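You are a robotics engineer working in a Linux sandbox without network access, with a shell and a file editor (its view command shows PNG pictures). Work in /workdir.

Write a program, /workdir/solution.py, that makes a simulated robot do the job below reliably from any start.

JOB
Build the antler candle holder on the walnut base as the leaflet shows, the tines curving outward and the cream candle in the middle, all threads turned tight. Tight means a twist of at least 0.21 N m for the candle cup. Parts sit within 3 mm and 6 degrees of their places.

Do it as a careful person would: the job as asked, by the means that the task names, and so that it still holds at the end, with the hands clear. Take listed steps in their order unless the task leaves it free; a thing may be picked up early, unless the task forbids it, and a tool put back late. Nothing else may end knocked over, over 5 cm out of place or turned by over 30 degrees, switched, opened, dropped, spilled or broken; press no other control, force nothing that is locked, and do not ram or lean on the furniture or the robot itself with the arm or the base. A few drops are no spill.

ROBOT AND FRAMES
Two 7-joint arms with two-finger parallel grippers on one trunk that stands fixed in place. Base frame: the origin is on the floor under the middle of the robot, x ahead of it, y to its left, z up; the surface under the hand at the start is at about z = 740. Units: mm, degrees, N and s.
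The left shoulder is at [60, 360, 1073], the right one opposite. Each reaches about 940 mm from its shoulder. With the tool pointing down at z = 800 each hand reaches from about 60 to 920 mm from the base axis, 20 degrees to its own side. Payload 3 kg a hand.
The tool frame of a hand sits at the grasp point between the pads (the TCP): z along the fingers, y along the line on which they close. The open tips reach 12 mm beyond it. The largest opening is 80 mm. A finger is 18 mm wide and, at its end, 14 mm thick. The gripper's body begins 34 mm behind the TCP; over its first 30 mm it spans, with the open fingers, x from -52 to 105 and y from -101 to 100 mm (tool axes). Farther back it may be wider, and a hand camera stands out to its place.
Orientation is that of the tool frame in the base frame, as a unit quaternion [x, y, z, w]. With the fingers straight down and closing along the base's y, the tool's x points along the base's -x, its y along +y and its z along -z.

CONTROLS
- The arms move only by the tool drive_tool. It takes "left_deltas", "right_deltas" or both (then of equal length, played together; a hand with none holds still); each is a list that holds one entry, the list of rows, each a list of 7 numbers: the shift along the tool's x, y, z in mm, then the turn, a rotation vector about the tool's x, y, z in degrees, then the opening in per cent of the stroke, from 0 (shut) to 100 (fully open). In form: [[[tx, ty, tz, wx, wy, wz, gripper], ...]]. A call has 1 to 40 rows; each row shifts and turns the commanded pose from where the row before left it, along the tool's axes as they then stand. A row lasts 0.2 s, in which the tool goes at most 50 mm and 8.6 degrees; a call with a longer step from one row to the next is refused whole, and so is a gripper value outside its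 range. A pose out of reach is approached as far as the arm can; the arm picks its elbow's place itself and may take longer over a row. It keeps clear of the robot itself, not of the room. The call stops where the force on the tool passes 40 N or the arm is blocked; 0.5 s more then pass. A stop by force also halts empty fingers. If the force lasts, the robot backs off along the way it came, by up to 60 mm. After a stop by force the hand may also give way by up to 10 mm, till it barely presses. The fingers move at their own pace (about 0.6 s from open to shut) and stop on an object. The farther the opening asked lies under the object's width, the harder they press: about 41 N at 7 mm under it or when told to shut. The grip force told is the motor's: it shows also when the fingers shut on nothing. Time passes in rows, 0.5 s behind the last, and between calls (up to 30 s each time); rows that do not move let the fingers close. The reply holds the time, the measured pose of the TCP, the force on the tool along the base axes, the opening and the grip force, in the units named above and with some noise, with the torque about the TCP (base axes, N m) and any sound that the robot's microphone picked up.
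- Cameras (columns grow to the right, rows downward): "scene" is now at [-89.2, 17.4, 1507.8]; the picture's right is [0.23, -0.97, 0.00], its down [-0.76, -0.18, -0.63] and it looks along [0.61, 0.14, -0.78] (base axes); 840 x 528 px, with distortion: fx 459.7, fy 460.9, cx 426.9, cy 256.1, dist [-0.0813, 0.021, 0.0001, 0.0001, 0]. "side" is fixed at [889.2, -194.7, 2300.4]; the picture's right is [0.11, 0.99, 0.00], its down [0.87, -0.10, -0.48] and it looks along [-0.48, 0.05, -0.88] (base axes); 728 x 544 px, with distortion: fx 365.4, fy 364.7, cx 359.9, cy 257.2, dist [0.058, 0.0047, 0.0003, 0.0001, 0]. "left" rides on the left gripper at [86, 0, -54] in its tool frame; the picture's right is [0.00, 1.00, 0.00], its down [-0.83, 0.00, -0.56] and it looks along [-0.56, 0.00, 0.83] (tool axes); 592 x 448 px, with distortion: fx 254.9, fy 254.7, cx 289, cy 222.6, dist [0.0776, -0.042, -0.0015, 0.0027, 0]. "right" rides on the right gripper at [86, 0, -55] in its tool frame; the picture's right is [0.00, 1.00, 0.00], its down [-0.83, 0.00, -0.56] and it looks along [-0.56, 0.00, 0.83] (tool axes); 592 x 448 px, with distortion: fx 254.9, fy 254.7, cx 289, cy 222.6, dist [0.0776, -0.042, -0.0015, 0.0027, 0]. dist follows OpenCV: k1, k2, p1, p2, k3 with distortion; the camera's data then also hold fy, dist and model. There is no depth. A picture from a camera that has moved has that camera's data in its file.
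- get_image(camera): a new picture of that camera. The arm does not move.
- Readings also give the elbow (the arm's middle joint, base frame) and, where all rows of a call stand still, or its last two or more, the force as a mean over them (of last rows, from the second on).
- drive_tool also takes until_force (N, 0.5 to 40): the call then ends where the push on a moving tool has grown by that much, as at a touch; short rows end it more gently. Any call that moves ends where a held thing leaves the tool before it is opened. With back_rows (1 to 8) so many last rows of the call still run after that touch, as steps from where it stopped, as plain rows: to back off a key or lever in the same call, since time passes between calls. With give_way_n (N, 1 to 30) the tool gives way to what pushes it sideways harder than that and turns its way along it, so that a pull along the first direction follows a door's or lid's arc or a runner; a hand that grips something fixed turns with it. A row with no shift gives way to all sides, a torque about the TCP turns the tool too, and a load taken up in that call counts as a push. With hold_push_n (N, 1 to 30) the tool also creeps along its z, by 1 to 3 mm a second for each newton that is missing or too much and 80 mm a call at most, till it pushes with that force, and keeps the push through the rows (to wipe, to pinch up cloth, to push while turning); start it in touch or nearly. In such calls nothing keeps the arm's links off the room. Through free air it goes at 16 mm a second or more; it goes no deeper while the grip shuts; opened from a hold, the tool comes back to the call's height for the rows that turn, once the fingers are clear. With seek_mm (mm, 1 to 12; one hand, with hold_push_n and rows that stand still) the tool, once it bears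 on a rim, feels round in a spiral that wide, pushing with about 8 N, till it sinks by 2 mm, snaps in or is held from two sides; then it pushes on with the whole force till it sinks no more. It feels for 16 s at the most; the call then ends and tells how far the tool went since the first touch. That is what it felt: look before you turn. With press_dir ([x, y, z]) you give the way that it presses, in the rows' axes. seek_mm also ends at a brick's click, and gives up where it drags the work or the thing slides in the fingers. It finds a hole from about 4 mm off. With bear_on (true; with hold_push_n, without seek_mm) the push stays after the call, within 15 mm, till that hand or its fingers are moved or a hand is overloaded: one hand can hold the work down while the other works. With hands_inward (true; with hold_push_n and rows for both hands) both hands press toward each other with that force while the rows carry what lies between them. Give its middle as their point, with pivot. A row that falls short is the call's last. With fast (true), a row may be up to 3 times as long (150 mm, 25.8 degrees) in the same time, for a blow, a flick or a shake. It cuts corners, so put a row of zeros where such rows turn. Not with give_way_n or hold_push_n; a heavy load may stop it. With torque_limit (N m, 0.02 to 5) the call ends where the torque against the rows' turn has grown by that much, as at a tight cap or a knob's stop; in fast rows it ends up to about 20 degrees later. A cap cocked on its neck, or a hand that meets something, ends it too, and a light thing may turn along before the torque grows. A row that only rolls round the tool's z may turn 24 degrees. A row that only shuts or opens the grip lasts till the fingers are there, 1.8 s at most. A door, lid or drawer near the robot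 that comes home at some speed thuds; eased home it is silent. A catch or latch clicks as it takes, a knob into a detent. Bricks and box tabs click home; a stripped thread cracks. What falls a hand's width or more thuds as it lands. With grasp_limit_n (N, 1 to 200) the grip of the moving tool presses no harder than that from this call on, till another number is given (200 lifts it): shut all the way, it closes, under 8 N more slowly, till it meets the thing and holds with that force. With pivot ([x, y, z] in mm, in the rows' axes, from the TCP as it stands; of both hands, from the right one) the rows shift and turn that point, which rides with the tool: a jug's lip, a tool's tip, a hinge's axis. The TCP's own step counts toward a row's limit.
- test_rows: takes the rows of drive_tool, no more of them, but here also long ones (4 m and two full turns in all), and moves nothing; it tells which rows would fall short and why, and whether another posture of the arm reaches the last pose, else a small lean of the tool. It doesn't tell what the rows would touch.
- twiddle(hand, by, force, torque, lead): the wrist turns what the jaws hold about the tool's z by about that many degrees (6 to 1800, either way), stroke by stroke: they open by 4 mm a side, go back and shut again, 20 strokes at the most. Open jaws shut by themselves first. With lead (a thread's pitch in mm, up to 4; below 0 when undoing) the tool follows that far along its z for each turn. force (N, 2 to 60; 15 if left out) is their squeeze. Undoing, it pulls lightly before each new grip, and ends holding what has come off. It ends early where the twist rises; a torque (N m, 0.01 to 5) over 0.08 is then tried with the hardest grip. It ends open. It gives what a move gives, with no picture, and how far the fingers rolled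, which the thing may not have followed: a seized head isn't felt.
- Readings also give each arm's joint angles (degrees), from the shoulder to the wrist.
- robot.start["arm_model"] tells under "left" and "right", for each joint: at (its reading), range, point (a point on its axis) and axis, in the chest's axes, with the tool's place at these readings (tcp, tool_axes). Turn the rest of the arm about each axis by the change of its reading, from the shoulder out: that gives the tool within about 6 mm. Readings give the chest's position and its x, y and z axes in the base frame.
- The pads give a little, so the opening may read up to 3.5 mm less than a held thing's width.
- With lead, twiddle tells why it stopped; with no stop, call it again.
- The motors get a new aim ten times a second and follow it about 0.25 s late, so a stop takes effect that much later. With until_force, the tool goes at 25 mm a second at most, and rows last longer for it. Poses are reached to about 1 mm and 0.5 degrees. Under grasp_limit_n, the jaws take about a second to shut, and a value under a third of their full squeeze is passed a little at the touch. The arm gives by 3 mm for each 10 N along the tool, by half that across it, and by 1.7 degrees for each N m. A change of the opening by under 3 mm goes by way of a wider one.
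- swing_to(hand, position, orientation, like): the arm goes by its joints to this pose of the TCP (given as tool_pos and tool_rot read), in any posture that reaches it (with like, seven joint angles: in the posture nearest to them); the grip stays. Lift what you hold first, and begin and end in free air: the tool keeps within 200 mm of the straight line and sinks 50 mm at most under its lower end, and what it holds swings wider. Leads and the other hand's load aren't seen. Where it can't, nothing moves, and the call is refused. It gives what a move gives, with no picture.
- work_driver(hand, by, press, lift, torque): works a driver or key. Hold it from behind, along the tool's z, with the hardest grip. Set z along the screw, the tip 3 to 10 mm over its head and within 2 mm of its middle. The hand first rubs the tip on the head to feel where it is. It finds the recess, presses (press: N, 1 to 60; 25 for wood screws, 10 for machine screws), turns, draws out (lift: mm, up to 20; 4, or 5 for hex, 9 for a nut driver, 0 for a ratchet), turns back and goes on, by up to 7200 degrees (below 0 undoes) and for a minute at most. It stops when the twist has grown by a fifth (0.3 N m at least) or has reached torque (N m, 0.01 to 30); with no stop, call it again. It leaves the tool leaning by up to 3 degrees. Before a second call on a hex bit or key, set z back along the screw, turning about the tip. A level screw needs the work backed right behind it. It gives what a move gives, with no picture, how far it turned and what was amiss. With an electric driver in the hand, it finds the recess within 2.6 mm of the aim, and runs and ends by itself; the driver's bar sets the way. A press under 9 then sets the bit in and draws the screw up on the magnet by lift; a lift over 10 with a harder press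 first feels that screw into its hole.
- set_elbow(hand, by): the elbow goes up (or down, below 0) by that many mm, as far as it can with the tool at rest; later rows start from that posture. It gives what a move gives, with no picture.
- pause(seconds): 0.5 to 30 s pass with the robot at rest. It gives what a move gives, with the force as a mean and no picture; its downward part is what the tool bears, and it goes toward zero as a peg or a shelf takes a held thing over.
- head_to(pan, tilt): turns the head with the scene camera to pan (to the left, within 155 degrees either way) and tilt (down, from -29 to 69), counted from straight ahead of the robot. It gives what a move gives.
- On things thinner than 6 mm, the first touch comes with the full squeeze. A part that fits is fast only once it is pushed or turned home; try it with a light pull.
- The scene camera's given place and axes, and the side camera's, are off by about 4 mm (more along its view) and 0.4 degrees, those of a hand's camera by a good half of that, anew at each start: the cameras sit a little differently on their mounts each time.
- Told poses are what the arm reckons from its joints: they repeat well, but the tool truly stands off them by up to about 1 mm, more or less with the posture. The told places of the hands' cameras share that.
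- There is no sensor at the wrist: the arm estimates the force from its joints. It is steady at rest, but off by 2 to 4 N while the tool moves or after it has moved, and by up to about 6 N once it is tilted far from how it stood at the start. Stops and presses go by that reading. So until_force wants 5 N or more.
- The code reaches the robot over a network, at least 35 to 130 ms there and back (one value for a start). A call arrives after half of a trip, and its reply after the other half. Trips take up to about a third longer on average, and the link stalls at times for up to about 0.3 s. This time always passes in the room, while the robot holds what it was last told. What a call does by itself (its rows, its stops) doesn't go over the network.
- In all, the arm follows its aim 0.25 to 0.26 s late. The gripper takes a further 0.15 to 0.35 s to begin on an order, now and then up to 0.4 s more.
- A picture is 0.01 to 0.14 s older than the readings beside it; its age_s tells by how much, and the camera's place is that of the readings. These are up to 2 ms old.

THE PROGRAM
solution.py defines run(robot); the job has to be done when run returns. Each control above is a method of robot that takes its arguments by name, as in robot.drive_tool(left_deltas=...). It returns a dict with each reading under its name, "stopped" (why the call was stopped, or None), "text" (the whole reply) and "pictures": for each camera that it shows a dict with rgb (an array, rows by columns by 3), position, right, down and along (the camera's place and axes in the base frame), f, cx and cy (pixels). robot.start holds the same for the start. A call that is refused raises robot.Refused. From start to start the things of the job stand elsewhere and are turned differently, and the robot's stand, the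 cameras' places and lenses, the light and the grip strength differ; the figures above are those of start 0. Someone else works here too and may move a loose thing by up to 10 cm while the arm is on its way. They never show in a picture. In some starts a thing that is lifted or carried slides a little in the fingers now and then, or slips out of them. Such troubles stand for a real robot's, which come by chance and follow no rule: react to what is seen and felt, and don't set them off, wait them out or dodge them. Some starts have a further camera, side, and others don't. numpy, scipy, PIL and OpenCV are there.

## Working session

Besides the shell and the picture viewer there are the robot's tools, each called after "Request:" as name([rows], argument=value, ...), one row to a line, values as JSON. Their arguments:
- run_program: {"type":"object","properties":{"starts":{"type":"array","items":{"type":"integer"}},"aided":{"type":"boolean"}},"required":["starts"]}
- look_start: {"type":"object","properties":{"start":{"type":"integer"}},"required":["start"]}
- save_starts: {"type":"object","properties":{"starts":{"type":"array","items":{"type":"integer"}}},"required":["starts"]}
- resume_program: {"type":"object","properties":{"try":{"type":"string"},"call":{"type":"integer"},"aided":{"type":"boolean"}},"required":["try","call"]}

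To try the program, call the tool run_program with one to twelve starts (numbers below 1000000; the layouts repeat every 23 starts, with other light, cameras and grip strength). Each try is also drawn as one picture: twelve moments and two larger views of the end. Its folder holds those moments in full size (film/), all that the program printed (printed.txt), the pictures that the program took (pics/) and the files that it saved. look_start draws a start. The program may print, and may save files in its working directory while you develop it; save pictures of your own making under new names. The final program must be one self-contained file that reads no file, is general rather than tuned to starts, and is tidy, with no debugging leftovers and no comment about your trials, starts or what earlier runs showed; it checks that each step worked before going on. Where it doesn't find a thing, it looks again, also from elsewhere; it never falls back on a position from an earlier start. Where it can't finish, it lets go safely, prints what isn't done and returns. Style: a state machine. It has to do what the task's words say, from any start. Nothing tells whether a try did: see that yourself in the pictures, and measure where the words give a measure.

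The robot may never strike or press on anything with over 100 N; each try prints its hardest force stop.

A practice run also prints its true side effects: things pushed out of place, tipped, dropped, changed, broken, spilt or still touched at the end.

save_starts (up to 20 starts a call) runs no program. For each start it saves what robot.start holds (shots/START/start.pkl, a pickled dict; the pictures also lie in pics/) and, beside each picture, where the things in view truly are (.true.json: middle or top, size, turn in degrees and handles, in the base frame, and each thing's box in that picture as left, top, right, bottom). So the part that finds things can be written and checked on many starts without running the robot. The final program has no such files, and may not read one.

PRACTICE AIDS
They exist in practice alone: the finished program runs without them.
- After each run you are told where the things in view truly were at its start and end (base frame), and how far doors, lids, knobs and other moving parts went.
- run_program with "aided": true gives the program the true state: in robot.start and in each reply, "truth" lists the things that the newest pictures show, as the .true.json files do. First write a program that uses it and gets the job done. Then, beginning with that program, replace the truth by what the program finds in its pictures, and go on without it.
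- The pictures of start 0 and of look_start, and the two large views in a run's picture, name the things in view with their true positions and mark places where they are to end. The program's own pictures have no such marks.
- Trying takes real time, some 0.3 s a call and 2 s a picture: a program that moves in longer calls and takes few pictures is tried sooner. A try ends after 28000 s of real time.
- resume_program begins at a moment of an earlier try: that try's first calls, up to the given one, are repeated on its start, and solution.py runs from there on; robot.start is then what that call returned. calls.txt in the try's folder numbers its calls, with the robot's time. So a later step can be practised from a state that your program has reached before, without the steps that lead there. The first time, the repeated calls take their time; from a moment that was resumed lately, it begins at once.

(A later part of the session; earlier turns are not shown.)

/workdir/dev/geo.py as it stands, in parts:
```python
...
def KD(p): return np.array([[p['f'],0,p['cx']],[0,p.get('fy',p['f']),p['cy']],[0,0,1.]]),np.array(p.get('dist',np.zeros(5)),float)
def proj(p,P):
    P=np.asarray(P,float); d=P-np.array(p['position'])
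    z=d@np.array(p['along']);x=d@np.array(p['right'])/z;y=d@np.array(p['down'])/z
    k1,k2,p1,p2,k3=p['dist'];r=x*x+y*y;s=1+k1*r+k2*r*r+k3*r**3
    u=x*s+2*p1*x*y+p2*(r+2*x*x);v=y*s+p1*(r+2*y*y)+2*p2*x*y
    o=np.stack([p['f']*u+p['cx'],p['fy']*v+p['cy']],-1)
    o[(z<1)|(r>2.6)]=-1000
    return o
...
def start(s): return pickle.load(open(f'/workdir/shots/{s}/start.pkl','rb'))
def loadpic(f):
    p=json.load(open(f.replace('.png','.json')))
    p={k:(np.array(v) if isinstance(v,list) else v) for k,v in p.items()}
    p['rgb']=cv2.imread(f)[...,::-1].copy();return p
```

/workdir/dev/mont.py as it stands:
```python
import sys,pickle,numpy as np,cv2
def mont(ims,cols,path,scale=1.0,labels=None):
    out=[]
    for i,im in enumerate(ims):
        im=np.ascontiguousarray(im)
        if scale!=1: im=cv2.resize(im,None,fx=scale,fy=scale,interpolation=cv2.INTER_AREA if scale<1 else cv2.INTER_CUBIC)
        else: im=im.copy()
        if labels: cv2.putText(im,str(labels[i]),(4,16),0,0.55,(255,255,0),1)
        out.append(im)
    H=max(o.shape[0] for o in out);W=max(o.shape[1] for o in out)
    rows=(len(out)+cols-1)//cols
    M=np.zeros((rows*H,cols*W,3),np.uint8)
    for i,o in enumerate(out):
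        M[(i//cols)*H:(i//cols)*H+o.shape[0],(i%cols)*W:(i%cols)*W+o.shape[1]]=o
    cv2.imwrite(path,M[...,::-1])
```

View /workdir/v/si0.png

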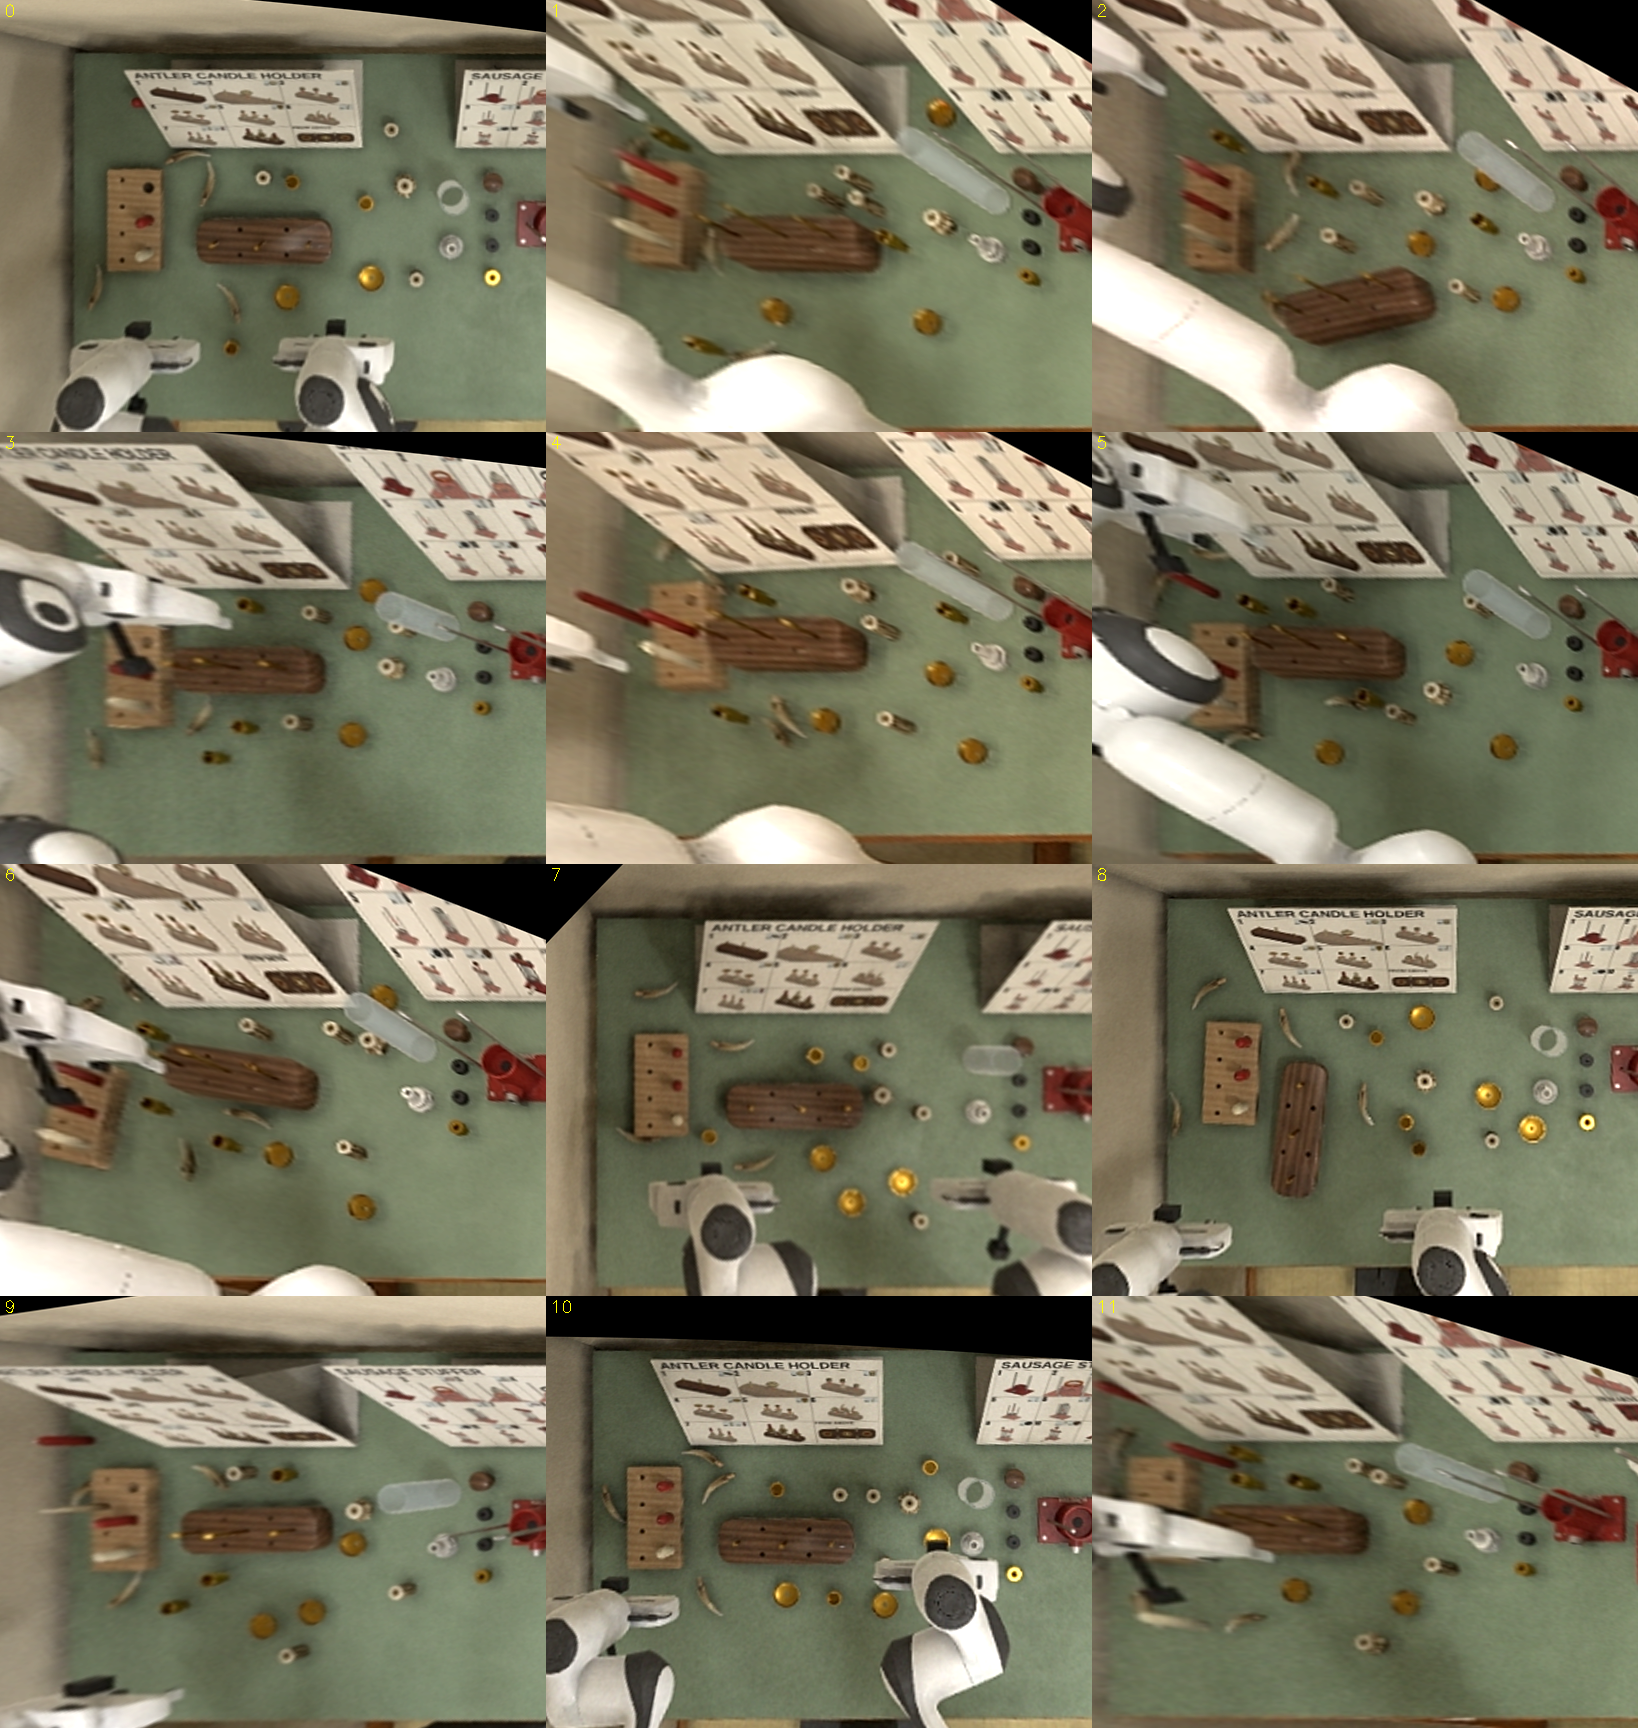

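View /workdir/v/si12.png

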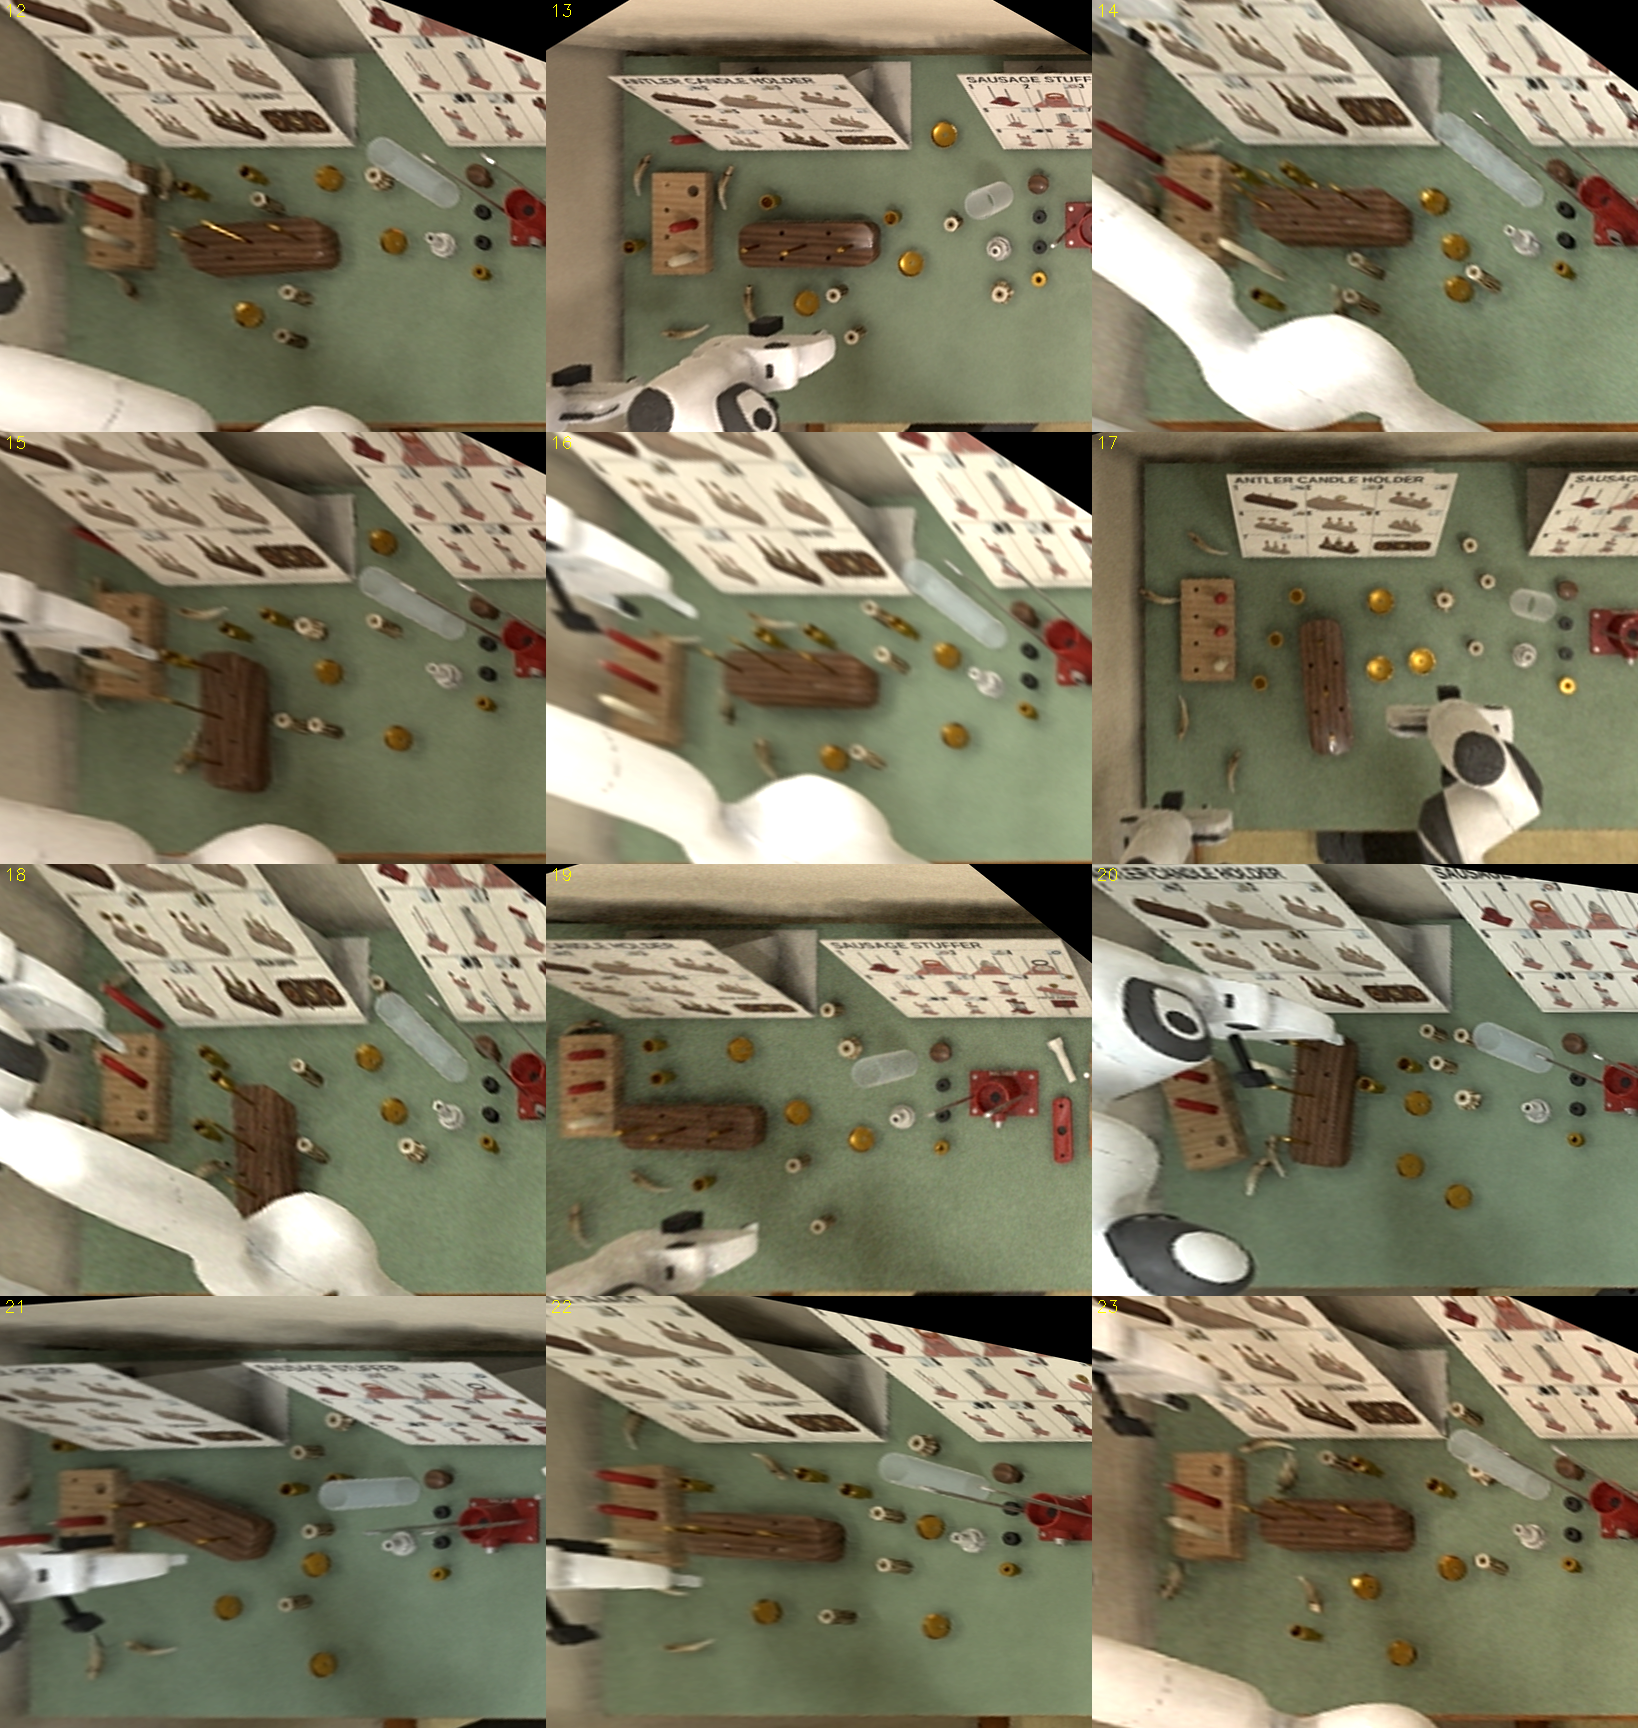

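```bash
cd /workdir; cat > dev/xlib.py <<'E'
import numpy as np, cv2, pickle, time
from scipy.spatial.transform import Rotation as Rot
DOWN=np.diag([-1.,1,-1])
def rot(axis,deg):
    a=np.asarray(axis,float);return Rot.from_rotvec(a/np.linalg.norm(a)*np.radians(deg)).as_matrix()
def Rz(d): return rot([0,0,1],d)
def Ry(d): return rot([0,1,0],d)
def Rx(d): return rot([1,0,0],d)
class X:
    def __init__(s,robot):
        s.r=robot;s.last=robot.start;s.g={h:min(100,robot.start[h+'_gripper_width']/.8) if robot.start[h+'_gripper_force']<1 else 0 for h in('left','right')}
    def pose(s,h): return np.array(s.last[h+'_tool_pos']),Rot.from_quat(s.last[h+'_tool_rot']).as_matrix()
    def call(s,name,show=None,**k):
        r=getattr(s.r,name)(**k)
        if 'left_tool_pos' in r: s.last=r
        if show:
            h=show
            extra=[l for l in r['text'].split('\n') if not l.startswith(('left_','right_','chest','head','t:'))]
            print(name,{a:b for a,b in k.items() if 'deltas' not in a},'t',r.get('t'),'p',r.get(h+'_tool_pos'),'F',r.get(h+'_contact_force'),'T',r.get(h+'_torque'),'w',r.get(h+'_gripper_width'),r.get(h+'_gripper_force'),'q',r.get(h+'_joint angles'),r.get('stopped'),extra,list(r.get('pictures',{})))
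        return r
    def rows(s,h,p1,R1,step=40,ang=8,g=None):
        p0,R0=s.pose(h);p1=np.array(p1,float)
        if R1 is None:R1=R0
        w=Rot.from_matrix(R0.T@R1).as_rotvec()
        n=int(max(1,np.ceil(np.linalg.norm(p1-p0)/step),np.ceil(np.degrees(np.linalg.norm(w))/ang)))
        if g is not None:s.g[h]=g
        out=[];R=R0
        for i in range(n):
            out.append([*map(float,R.T@(p1-p0)/n),*map(float,np.degrees(w)/n),float(s.g[h])]);R=R@Rot.from_rotvec(w/n).as_matrix()
        return out
    def move(s,h,p,R=None,step=40,ang=8,g=None,**k):
        rows=s.rows(h,p,R,step,ang,g)
        while rows:
            r=s.call('drive_tool',show=h,**{h+'_deltas':[rows[:40]]},**k);rows=rows[40:]
            if r['stopped']:break
        return r
    def still(s,h,n=1,g=None,**k):
        if g is not None:s.g[h]=g
        return s.call('drive_tool',show=h,**{h+'_deltas':[[[0,0,0,0,0,0,float(s.g[h])]]*n]},**k)
    def pic(s,c): return s.call('get_image',camera=c)['pictures'][c]
E
cat > dev/e1.py <<'E'
def run(robot):
    x=X(robot)
    print([k for k in dir(robot) if not k.startswith('_')])
    x.move('right',[350,-450,1050],DOWN)
    x.move('left',[250,380,1100],DOWN)
    x.call('head_to',show='left',pan=8,tilt=45)
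    r=x.call('get_image',camera='scene');print(r['text'],list(r))
    R=Ry(-45)@DOWN
    for z,xx in((1090,770),(1000,730),(920,690)):
        for y in ((260,120,-20) if z!=1000 else (-20,120,260)):
            x.move('left',[xx,y,z],R);x.pic('left')
E
cat dev/xlib.py dev/e1.py > solution.py
```

```text
(no output)
```

Request:
run_program(starts=[0], aided=true)

```text
start 0: the program ran to its end; ended at 23 s after 22 calls; force stops 0; side effects: none; picture: runs/003_start0/film.png
truly, at the start (base frame, mm): walnut base middle [624.0, 117.0, 797.0], turned -90.0 degrees; knobbly antler crown middle [744.0, -187.0, 753.0], turned 103.0 degrees; antler sleeve middle [761.0, 119.0, 757.0], turned -1.0 degrees; drip pan middle [540.0, -114.0, 745.0], turned -68.0 degrees; candle middle [669.0, 370.0, 783.0], turned 90.0 degrees; antler sleeve middle [866.0, -158.0, 757.0], turned 159.0 degrees; drip pan middle [353.0, -5.0, 745.0], turned 91.0 degrees; candle middle [599.0, 370.0, 783.0], turned 90.0 degrees; antler sleeve middle [543.0, -212.0, 757.0], turned -150.0 degrees; drip pan middle [498.0, 71.0, 745.0], turned 77.0 degrees; candle middle [923.0, 380.0, 778.0], turned 170.0 degrees; antler tine middle [486.0, 199.0, 746.0], turned -89.0 degrees; antler tine middle [519.0, 495.0, 746.0], turned -129.0 degrees; antler tine middle [746.0, 249.0, 746.0], turned -127.0 degrees; antler tine middle [803.0, 291.0, 746.0], turned -142.0 degrees; candle cup middle [393.0, 188.0, 756.0], turned -50.0 degrees
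truly, at the end (base frame, mm): walnut base middle [624.0, 117.0, 797.0], turned -90.0 degrees; knobbly antler crown middle [744.0, -187.0, 753.0], turned 103.0 degrees; antler sleeve middle [761.0, 119.0, 757.0], turned -1.0 degrees; drip pan middle [540.0, -114.0, 745.0], turned -68.0 degrees; candle middle [669.0, 370.0, 783.0], turned 90.0 degrees; antler sleeve middle [866.0, -158.0, 757.0], turned 159.0 degrees; drip pan middle [353.0, -5.0, 745.0], turned 91.0 degrees; candle middle [599.0, 370.0, 783.0], turned 90.0 degrees; antler sleeve middle [543.0, -212.0, 757.0], turned -150.0 degrees; drip pan middle [498.0, 71.0, 745.0], turned 77.0 degrees; candle middle [923.0, 380.0, 778.0], turned 170.0 degrees; antler tine middle [486.0, 199.0, 746.0], turned -89.0 degrees; antler tine middle [519.0, 495.0, 746.0], turned -129.0 degrees; antler tine middle [746.0, 249.0, 746.0], turned -127.0 degrees; antler tine middle [803.0, 291.0, 746.0], turned -142.0 degrees; candle cup middle [393.0, 188.0, 756.0], turned -50.0 degrees
ht joints allow a turn about the tool's z of: [190.0, -250.0]"] []
drive_tool {} t 5.0 p [251.3, 380.2, 1099.1] F [0.3, 0.5, -0.6] T [-0.1, -0.03, -0.12] w 80.1 0.0 q [-0.7, -75.0, -3.8, 166.6, -3.6, 88.0, -1.7] None ["left joints allow a turn about the tool's z of: [250.0, -180.0]"] []
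head_to {'pan': 8, 'tilt': 45} t 6.2 p [250.4, 380.3, 1099.5] F [0.0, 1.6, -0.4] T [-0.2, -0.07, -0.09] w 80.1 0.2 q [-0.7, -74.8, -3.7, 166.4, -3.6, 88.3, -1.6] None [] []
taken ['stopped', 'text', 'taken', 'truth', 'pictures']
drive_tool {} t 10.0 p [769.7, 260.2, 1089.8] F [-0.1, 1.1, -1.3] T [-0.08, -0.01, 0.03] w 80.1 0.0 q [1.5, 15.0, 4.2, 112.9, -32.6, 8.8, 35.4] None ["left joints allow a turn about the tool's z of: [270.0, -150.0]"] []
drive_tool {} t 11.5 p [770.4, 120.6, 1090.2] F [1.2, 1.6, -1.1] T [0.09, 0.2, -0.05] w 80.1 0.0 q [18.4, 20.3, -0.9, 102.7, -44.2, 17.9, 55.5] None ["left joints allow a turn about the tool's z of: [270.0, -130.0]"] []
drive_tool {} t 13.1 p [770.0, -20.8, 1091.0] F [1.3, 1.3, -1.0] T [0.13, 0.04, -0.19] w 80.1 0.0 q [29.0, 30.8, 0.8, 85.2, -44.0, 30.5, 61.9] None ["left joints allow a turn about the tool's z of: [280.0, -110.0]"] []
drive_tool {} t 14.4 p [729.5, -19.1, 999.8] F [0.6, 0.3, -0.1] T [0.1, 0.05, 0.12] w 80.1 0.2 q [35.0, 31.2, -6.5, 96.4, -56.6, 21.2, 78.4] None ["left joints allow a turn about the tool's z of: [290.0, -110.0]"] []
drive_tool {} t 16.2 p [730.2, 120.3, 999.8] F [0.4, 0.8, 0.3] T [-0.02, 0.03, -0.03] w 80.1 0.0 q [28.1, 22.7, -12.9, 110.6, -63.2, 8.5, 77.9] None ["left joints allow a turn about the tool's z of: [290.0, -140.0]"] []
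drive_tool {} t 17.8 p [729.8, 259.7, 1001.5] F [-0.8, -0.5, -1.1] T [0.24, -0.06, 0.12] w 80.1 0.1 q [17.7, 19.0, -17.1, 118.0, -65.2, -3.0, 69.6] None ["left joints allow a turn about the tool's z of: [290.0, -170.0]"] []
drive_tool {} t 19.5 p [689.6, 258.4, 920.2] F [1.2, 1.3, -0.9] T [0.03, -0.02, 0.04] w 80.1 0.1 q [-11.6, 23.7, 16.0, 116.1, -119.8, 8.2, 117.8] None ["left joints allow a turn about the tool's z of: [360.0, -50.0]"] []
drive_tool {} t 21.1 p [689.9, 121.6, 919.9] F [0.5, 1.6, 0.2] T [-0.12, 0.12, -0.12] w 80.1 0.0 q [-3.9, 27.9, 23.8, 113.1, -103.2, 20.4, 108.8] None ["left joints allow a turn about the tool's z of: [320.0, -10.0]"] []
drive_tool {} t 22.9 p [690.2, -20.7, 920.0] F [-0.3, 1.6, -1.4] T [0.08, -0.18, -0.16] w 80.1 0.0 q [8.0, 37.3, 28.0, 100.4, -91.2, 33.3, 101.7] None ["left joints allow a turn about the tool's z of: [310.0, -10.0]"] []
```

```bash
cd /workdir; ls runs/003_start0 runs/003_start0/*/; head -5 runs/003_start0/calls.txt; head -3 runs/003_start0/printed.txt; python3 -c "
import sys;sys.path.insert(0,'dev')
from mont import *
from geo import *
fs=sorted(glob.glob('runs/003_start0/pics/*left.png'))
ims=[np.clip(loadpic(f)['rgb'][::-1,::-1]*1.3,0,255).astype(np.uint8)[100:] for f in fs[-9:]]
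mont(ims,3,'v/a.png')
"
```

```text
runs/003_start0:
calls.txt
film
film.png
pics
printed.txt
solution.py

runs/003_start0/film/:
00_0s.png
01_6s.png
02_6s.png
03_6s.png
04_6s.png
05_12s.png
06_12s.png
07_18s.png
08_18s.png
09_23s.png
10_23s.png
11_23s.png

runs/003_start0/pics/:
000_left.json
000_left.png
000_right.json
000_right.png
000_scene.json
000_scene.png
000_side.json
000_side.png
005_scene.json
005_scene.png
007_left.json
007_left.png
010_left.json
010_left.png
012_left.json
012_left.png
014_left.json
014_left.png
016_left.json
016_left.png
019_left.json
019_left.png
021_left.json
021_left.png
023_left.json
023_left.png
026_left.json
026_left.png
1 3.0 s drive_tool
2 5.0 s drive_tool
3 6.2 s head_to
4 6.3 s get_image
5 10.0 s drive_tool
['Refused', 'start']
drive_tool {} t 3.0 p [348.9, -449.6, 1048.7] F [-0.1, 1.8, 0.4] T [-0.12, -0.19, -0.01] w 80.1 0.0 q [4.8, -47.8, -21.1, 161.1, -17.0, 65.8, -2.6] None ["right joints allow a turn about the tool's z of: [190.0, -250.0]"] []
drive_tool {} t 5.0 p [251.3, 380.2, 1099.1] F [0.3, 0.5, -0.6] T [-0.1, -0.03, -0.12] w 80.1 0.0 q [-0.7, -75.0, -3.8, 166.6, -3.6, 88.0, -1.7] None ["left joints allow a turn about the tool's z of: [250.0, -180.0]"] []
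```

View /workdir/v/a.png

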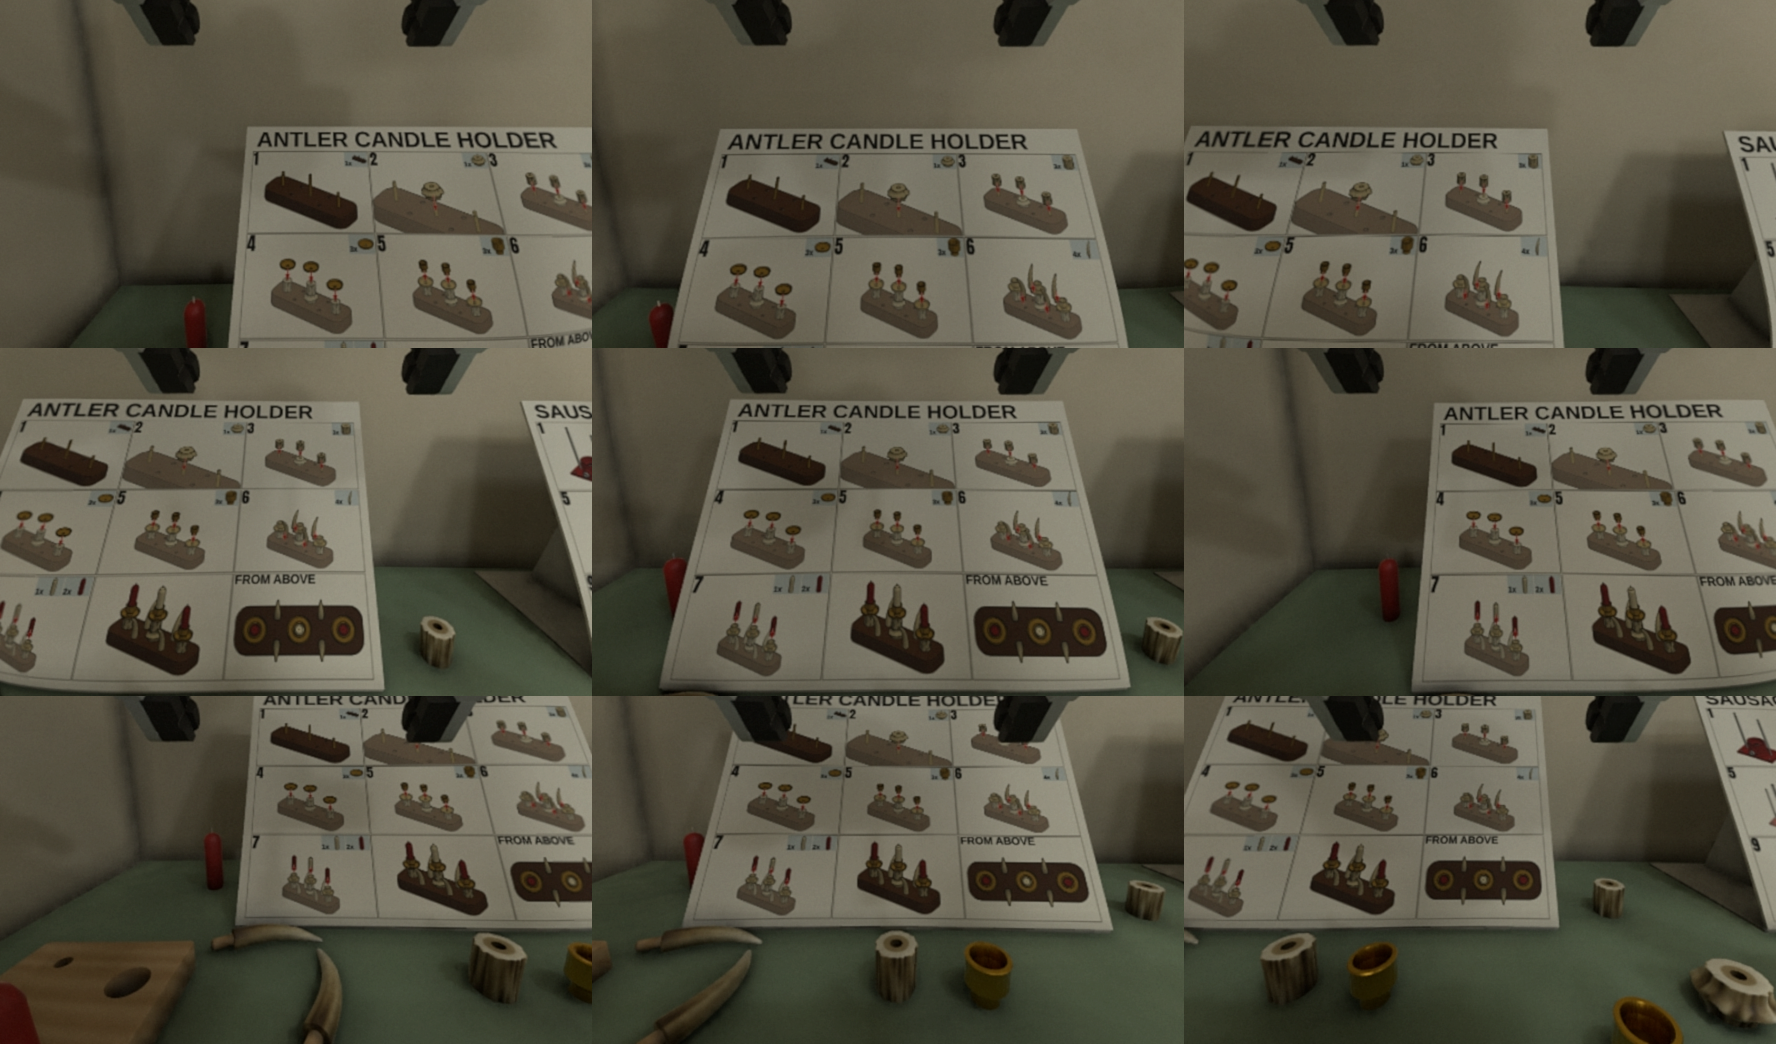

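```bash
cd /workdir; cat >> dev/geo.py <<'E'
def ray(p,uv):
    K,D=KD(p);uv=np.asarray(uv,float)
    n=cv2.undistortPointsIter(uv.reshape(-1,1,2),K,D,None,None,(3,50,1e-8)).reshape(uv.shape)
    d=n[...,:1]*p['right']+n[...,1:]*p['down']+p['along'];return d/np.linalg.norm(d,axis=-1,keepdims=True)
def onz(p,uv,z):
    d=ray(p,uv);return p['position']+d*((z-p['position'][2])/d[...,2:])
def tri(ps,uvs):
    A=np.zeros((3,3));b=np.zeros(3)
    for p,uv in zip(ps,uvs):
        d=ray(p,uv);M=np.eye(3)-np.outer(d,d);A+=M;b+=M@p['position']
    return np.linalg.solve(A,b)
def virt(p,c,half,n,up=(0,0,1)):
    """virtual camera looking at c; half = half size in mm at c; returns picture dict"""
    c=np.array(c,float);a=c-p['position'];d=np.linalg.norm(a);a/=d
    r=np.cross(a,up);r/=np.linalg.norm(r);dn=np.cross(a,r)
    t=(np.arange(n)-(n-1)/2)*2*half/n
    P=c+t[None,:,None]*r+t[:,None,None]*dn
    uv=proj(p,P).astype(np.float32)
    return dict(rgb=cv2.remap(p['rgb'],uv[...,0],uv[...,1],cv2.INTER_CUBIC),position=p['position'],right=r,down=dn,along=a,f=d*n/2/half,fy=d*n/2/half,cx=(n-1)/2,cy=(n-1)/2,dist=np.zeros(5))
def gain(im,g=1.5): return np.clip(im*float(g),0,255).astype(np.uint8)
E
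python3 -c "
import sys;sys.path.insert(0,'dev')
from mont import *
from geo import *
fs=sorted(glob.glob('runs/003_start0/pics/*left.png'))[-9:]
P=[loadpic(f) for f in fs]
def uv(X,Y): return (591-X%592,447-(Y%348+100))
print(tri([P[0],P[1],P[4],P[5]],[uv(247,127),uv(720,129),uv(731,400),uv(1435,403)]))
print(tri([P[1],P[2],P[3],P[4]],[uv(1078,129),uv(1548,129),uv(359,402),uv(1062,401)]))
print(tri([P[7],P[8],P[3]],[uv(1112,930),uv(1558,927),uv(384,690)]))
print(tri([P[0],P[5],P[6]],[uv(120,286),uv(1325,572),uv(145,861)]))
"
cat > dev/e2.py <<'E'
CP=np.array([86,0,-54.5]);CA=np.array([-.5627,0,.8267])
def look(x,h,c,dist,tilt,yaw=0):
    R=Rz(yaw)@Ry(-tilt)@DOWN
    x.move(h,np.array(c)-R@(CP+CA*dist)-R@np.array([.8267,0,.5627])*(-0.0),R);x.pic(h)
def run(robot):
    x=X(robot)
    x.move('right',[400,-350,1050],DOWN)
    h='left'
    x.move(h,[600,250,1000],Ry(-30)@DOWN)
    for k,(z,xx) in enumerate(((955,955),(870,905),(790,858))):
        for y in ((255,120,-20) if k!=1 else (-20,120,255)):
            look(x,h,[xx,y,z],155,25)
    x.move(h,[600,120,1000],DOWN)
    for c in ([624,117,770],[624,200,770],[624,30,770]):
        look(x,h,c,230,-20);look(x,h,c,230,15)
    x.move(h,[486,199,950],DOWN)
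    for c in ([486,199,746],[393,188,756],[498,71,745]):
        look(x,h,c,165,-30);look(x,h,c,145,-15);look(x,h,c,140,0);look(x,h,c,140,0,60);look(x,h,c,140,0,-60)
    x.move(h,[500,300,950],DOWN)
    for c in ([600,400,780],[700,400,780]):
        look(x,h,c,200,-25);look(x,h,c,190,10)
    x.move(h,[400,350,1050],DOWN)
    h='right'
    x.move(h,[600,-150,1000],DOWN)
    for c in ([744,-187,753],[543,-212,757]):
        look(x,h,c,200,-15,90);look(x,h,c,180,0,90);look(x,h,c,200,0,60)
    x.move(h,[400,-150,950],DOWN)
    x.move(h,[470,-170,850],Ry(-35)@DOWN);x.pic(h)
    x.move(h,[440,50,850],Ry(-35)@DOWN);x.pic(h)
E
cat dev/xlib.py dev/e2.py > solution.py
```

```text
[ 976.49083643  326.65085213 1007.82856131]
[ 973.46324965  -95.99403377 1007.2475796 ]
[821.2343051  -91.8318101  748.90401648]
[1033.37341653  539.72644933  739.98153054]
```

```bash
cd /workdir; sed -i 's/look(x,h,c,165,-30)/look(x,h,c,185,-30)/; s/145,-15/160,-15/' dev/e2.py; sed -i "s/extra=\[l for l in r\['text'\].split('\\\\n') if not l.startswith(('left_','right_',/extra=[l for l in r['text'].split('\\\\n') if not l.startswith(('left_','right_','left joints','right joints',/" dev/xlib.py; grep -n extra= dev/xlib.py; cat dev/xlib.py dev/e2.py > solution.py
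```

```text
18:            extra=[l for l in r['text'].split('\n') if not l.startswith(('left_','right_','left joints','right joints','chest','head','t:'))]
```

Request:
run_program(starts=[0], aided=true)

```text
start 0: the program ran to its end; ended at 101 s after 92 calls; force stops 0; side effects: none; picture: runs/004_start0/film.png
truly, at the start (base frame, mm): walnut base middle [624.0, 117.0, 797.0], turned -90.0 degrees; knobbly antler crown middle [744.0, -187.0, 753.0], turned 103.0 degrees; antler sleeve middle [761.0, 119.0, 757.0], turned -1.0 degrees; drip pan middle [540.0, -114.0, 745.0], turned -68.0 degrees; candle middle [669.0, 370.0, 783.0], turned 90.0 degrees; antler sleeve middle [866.0, -158.0, 757.0], turned 159.0 degrees; drip pan middle [353.0, -5.0, 745.0], turned 91.0 degrees; candle middle [599.0, 370.0, 783.0], turned 90.0 degrees; antler sleeve middle [543.0, -212.0, 757.0], turned -150.0 degrees; drip pan middle [498.0, 71.0, 745.0], turned 77.0 degrees; candle middle [923.0, 380.0, 778.0], turned 170.0 degrees; antler tine middle [486.0, 199.0, 746.0], turned -89.0 degrees; antler tine middle [519.0, 495.0, 746.0], turned -129.0 degrees; antler tine middle [746.0, 249.0, 746.0], turned -127.0 degrees; antler tine middle [803.0, 291.0, 746.0], turned -142.0 degrees; candle cup middle [393.0, 188.0, 756.0], turned -50.0 degrees
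truly, at the end (base frame, mm): walnut base middle [624.0, 117.0, 797.0], turned -90.0 degrees; knobbly antler crown middle [744.0, -187.0, 753.0], turned 103.0 degrees; antler sleeve middle [761.0, 119.0, 757.0], turned -1.0 degrees; drip pan middle [540.0, -114.0, 745.0], turned -68.0 degrees; candle middle [669.0, 370.0, 783.0], turned 90.0 degrees; antler sleeve middle [866.0, -158.0, 757.0], turned 159.0 degrees; drip pan middle [353.0, -5.0, 745.0], turned 91.0 degrees; candle middle [599.0, 370.0, 783.0], turned 90.0 degrees; antler sleeve middle [543.0, -212.0, 757.0], turned -150.0 degrees; drip pan middle [498.0, 71.0, 745.0], turned 77.0 degrees; candle middle [923.0, 380.0, 778.0], turned 170.0 degrees; antler tine middle [486.0, 199.0, 746.0], turned -89.0 degrees; antler tine middle [519.0, 495.0, 746.0], turned -129.0 degrees; antler tine middle [746.0, 249.0, 746.0], turned -127.0 degrees; antler tine middle [803.0, 291.0, 746.0], turned -142.0 degrees; candle cup middle [446.0, 237.0, 756.0], turned -45.0 degrees
.5, -15.8] None [] []
drive_tool {} t 69.3 p [500.4, 301.1, 949.5] F [-0.4, 0.3, -1.4] T [0.15, -0.3, -0.13] w 80.1 0.1 q [2.8, -6.6, 4.8, 146.3, 1.6, 40.4, 6.4] None [] []
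drive_tool {} t 71.1 p [623.3, 399.9, 891.3] F [0.0, 0.3, -0.6] T [-0.01, -0.07, 0.09] w 80.1 0.0 q [-3.1, 29.7, -0.5, 101.4, -1.6, 73.7, -3.1] None [] []
drive_tool {} t 72.8 p [561.7, 399.1, 877.3] F [1.6, 1.8, -0.2] T [0.01, 0.12, -0.15] w 80.1 0.1 q [-4.8, 9.4, 0.4, 143.8, 1.8, 16.5, -5.9] None [] []
drive_tool {} t 74.7 p [723.0, 400.3, 891.4] F [-2.0, 2.6, 1.5] T [-0.53, -0.32, 0.03] w 80.1 0.0 q [-2.9, 49.2, -0.4, 67.9, -0.9, 88.1, -2.7] None [] []
drive_tool {} t 76.4 p [662.1, 400.5, 877.6] F [0.7, 1.3, -0.3] T [0.0, 0.03, -0.1] w 80.1 0.0 q [-4.7, 22.0, 0.8, 123.2, 1.4, 25.1, -5.6] None [] []
drive_tool {} t 79.0 p [399.2, 348.6, 1049.7] F [1.2, 1.2, -0.1] T [-0.07, 0.04, -0.19] w 80.1 0.0 q [-1.0, -36.7, 2.9, 156.4, 1.8, 60.2, 0.8] None [] []
drive_tool {} t 82.0 p [600.7, -151.3, 1001.2] F [0.4, 1.1, -1.1] T [0.05, -0.19, 0.09] w 80.1 0.1 q [23.4, 9.6, -2.4, 117.0, 0.4, 53.3, 20.9] None [] []
drive_tool {} t 85.1 p [744.1, -184.2, 866.3] F [-0.3, 2.0, -1.8] T [-0.18, -0.18, 0.2] w 80.1 0.0 q [14.6, 44.2, 3.8, 82.8, -20.0, 59.4, -61.5] None [] []
drive_tool {} t 86.2 p [743.7, -201.7, 848.5] F [-0.5, 1.5, 0.3] T [-0.03, -0.07, -0.01] w 80.1 0.2 q [4.0, 42.7, 10.8, 90.0, -9.5, 47.9, -71.4] None [] []
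drive_tool {} t 87.8 p [730.6, -210.6, 862.8] F [0.0, -0.9, -0.6] T [0.25, -0.08, -0.02] w 80.1 0.0 q [7.9, 38.6, 5.5, 94.0, -4.7, 47.8, -44.5] None [] []
drive_tool {} t 89.6 p [543.2, -210.0, 870.4] F [1.1, -0.1, -0.5] T [0.09, -0.07, 0.16] w 80.1 0.0 q [16.2, 14.5, 4.0, 131.9, -23.6, 41.2, -51.2] None [] []
drive_tool {} t 91.5 p [543.4, -224.9, 851.2] F [-0.5, -0.5, 0.3] T [0.13, -0.11, 0.03] w 80.1 0.0 q [6.2, 14.9, 8.9, 137.0, -5.0, 28.3, -70.7] None [] []
drive_tool {} t 93.1 p [529.8, -235.0, 867.5] F [0.3, 0.1, -1.0] T [-0.02, -0.17, -0.01] w 80.1 0.0 q [9.1, 10.4, 5.5, 140.3, -1.2, 29.2, -44.4] None [] []
drive_tool {} t 95.5 p [400.3, -151.3, 950.1] F [-0.4, 0.6, -0.3] T [-0.01, -0.2, 0.05] w 80.1 0.1 q [17.3, -14.6, 15.0, 154.3, 5.3, 40.3, 27.8] None [] []
drive_tool {} t 99.1 p [470.1, -168.1, 850.6] F [0.7, 0.7, -0.9] T [-0.15, -0.19, 0.23] w 80.1 0.0 q [-62.2, -53.9, 111.8, 146.3, 120.5, 19.0, -50.4] None [] []
drive_tool {} t 101.0 p [438.5, 49.8, 849.9] F [0.9, 0.0, -0.3] T [-0.1, -0.31, 0.13] w 80.1 0.0 q [-55.1, -58.6, 117.5, 131.3, 68.8, 15.5, 15.1] None [] []
```

```bash
cd /workdir; python3 -c "
import sys;sys.path.insert(0,'dev')
from mont import *
from geo import *
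fs=sorted(glob.glob('runs/004_start0/pics/*left.png'))[1:]
P=[loadpic(f) for f in fs]
o=np.array([975,326,1008.]);ex=np.array([0,-1,0.]);ey=np.array([821-975,0,749-1008.]);L=np.linalg.norm(ey);ey/=L
ims=[]
for r in range(3):
  for c in range(3):
    p=P[r*3+(c if r!=1 else 2-c)]
    a=np.arange(0,140,.3)+5+c*136;b=np.arange(0,92,.3)+28+r*88
    uv=proj(p,o+a[None,:,None]*ex+b[:,None,None]*ey).astype(np.float32)
    ims.append(gain(cv2.remap(p['rgb'],uv[...,0],uv[...,1],cv2.INTER_CUBIC),1.8))
mont(ims,3,'v/a.png')
mont([gain(p['rgb'][::-1,::-1],1.8) for p in P[9:13]+P[30:34:2]],3,'v/b.png')
print(fs)
"
```

```text
['runs/004_start0/pics/005_left.png', 'runs/004_start0/pics/007_left.png', 'runs/004_start0/pics/009_left.png', 'runs/004_start0/pics/011_left.png', 'runs/004_start0/pics/014_left.png', 'runs/004_start0/pics/016_left.png', 'runs/004_start0/pics/018_left.png', 'runs/004_start0/pics/021_left.png', 'runs/004_start0/pics/023_left.png', 'runs/004_start0/pics/027_left.png', 'runs/004_start0/pics/029_left.png', 'runs/004_start0/pics/031_left.png', 'runs/004_start0/pics/034_left.png', 'runs/004_start0/pics/036_left.png', 'runs/004_start0/pics/038_left.png', 'runs/004_start0/pics/042_left.png', 'runs/004_start0/pics/044_left.png', 'runs/004_start0/pics/046_left.png', 'runs/004_start0/pics/049_left.png', 'runs/004_start0/pics/051_left.png', 'runs/004_start0/pics/054_left.png', 'runs/004_start0/pics/056_left.png', 'runs/004_start0/pics/058_left.png', 'runs/004_start0/pics/060_left.png', 'runs/004_start0/pics/063_left.png', 'runs/004_start0/pics/065_left.png', 'runs/004_start0/pics/067_left.png', 'runs/004_start0/pics/070_left.png', 'runs/004_start0/pics/072_left.png', 'runs/004_start0/pics/075_left.png', 'runs/004_start0/pics/078_left.png', 'runs/004_start0/pics/081_left.png',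 'runs/004_start0/pics/083_left.png', 'runs/004_start0/pics/085_left.png']
```

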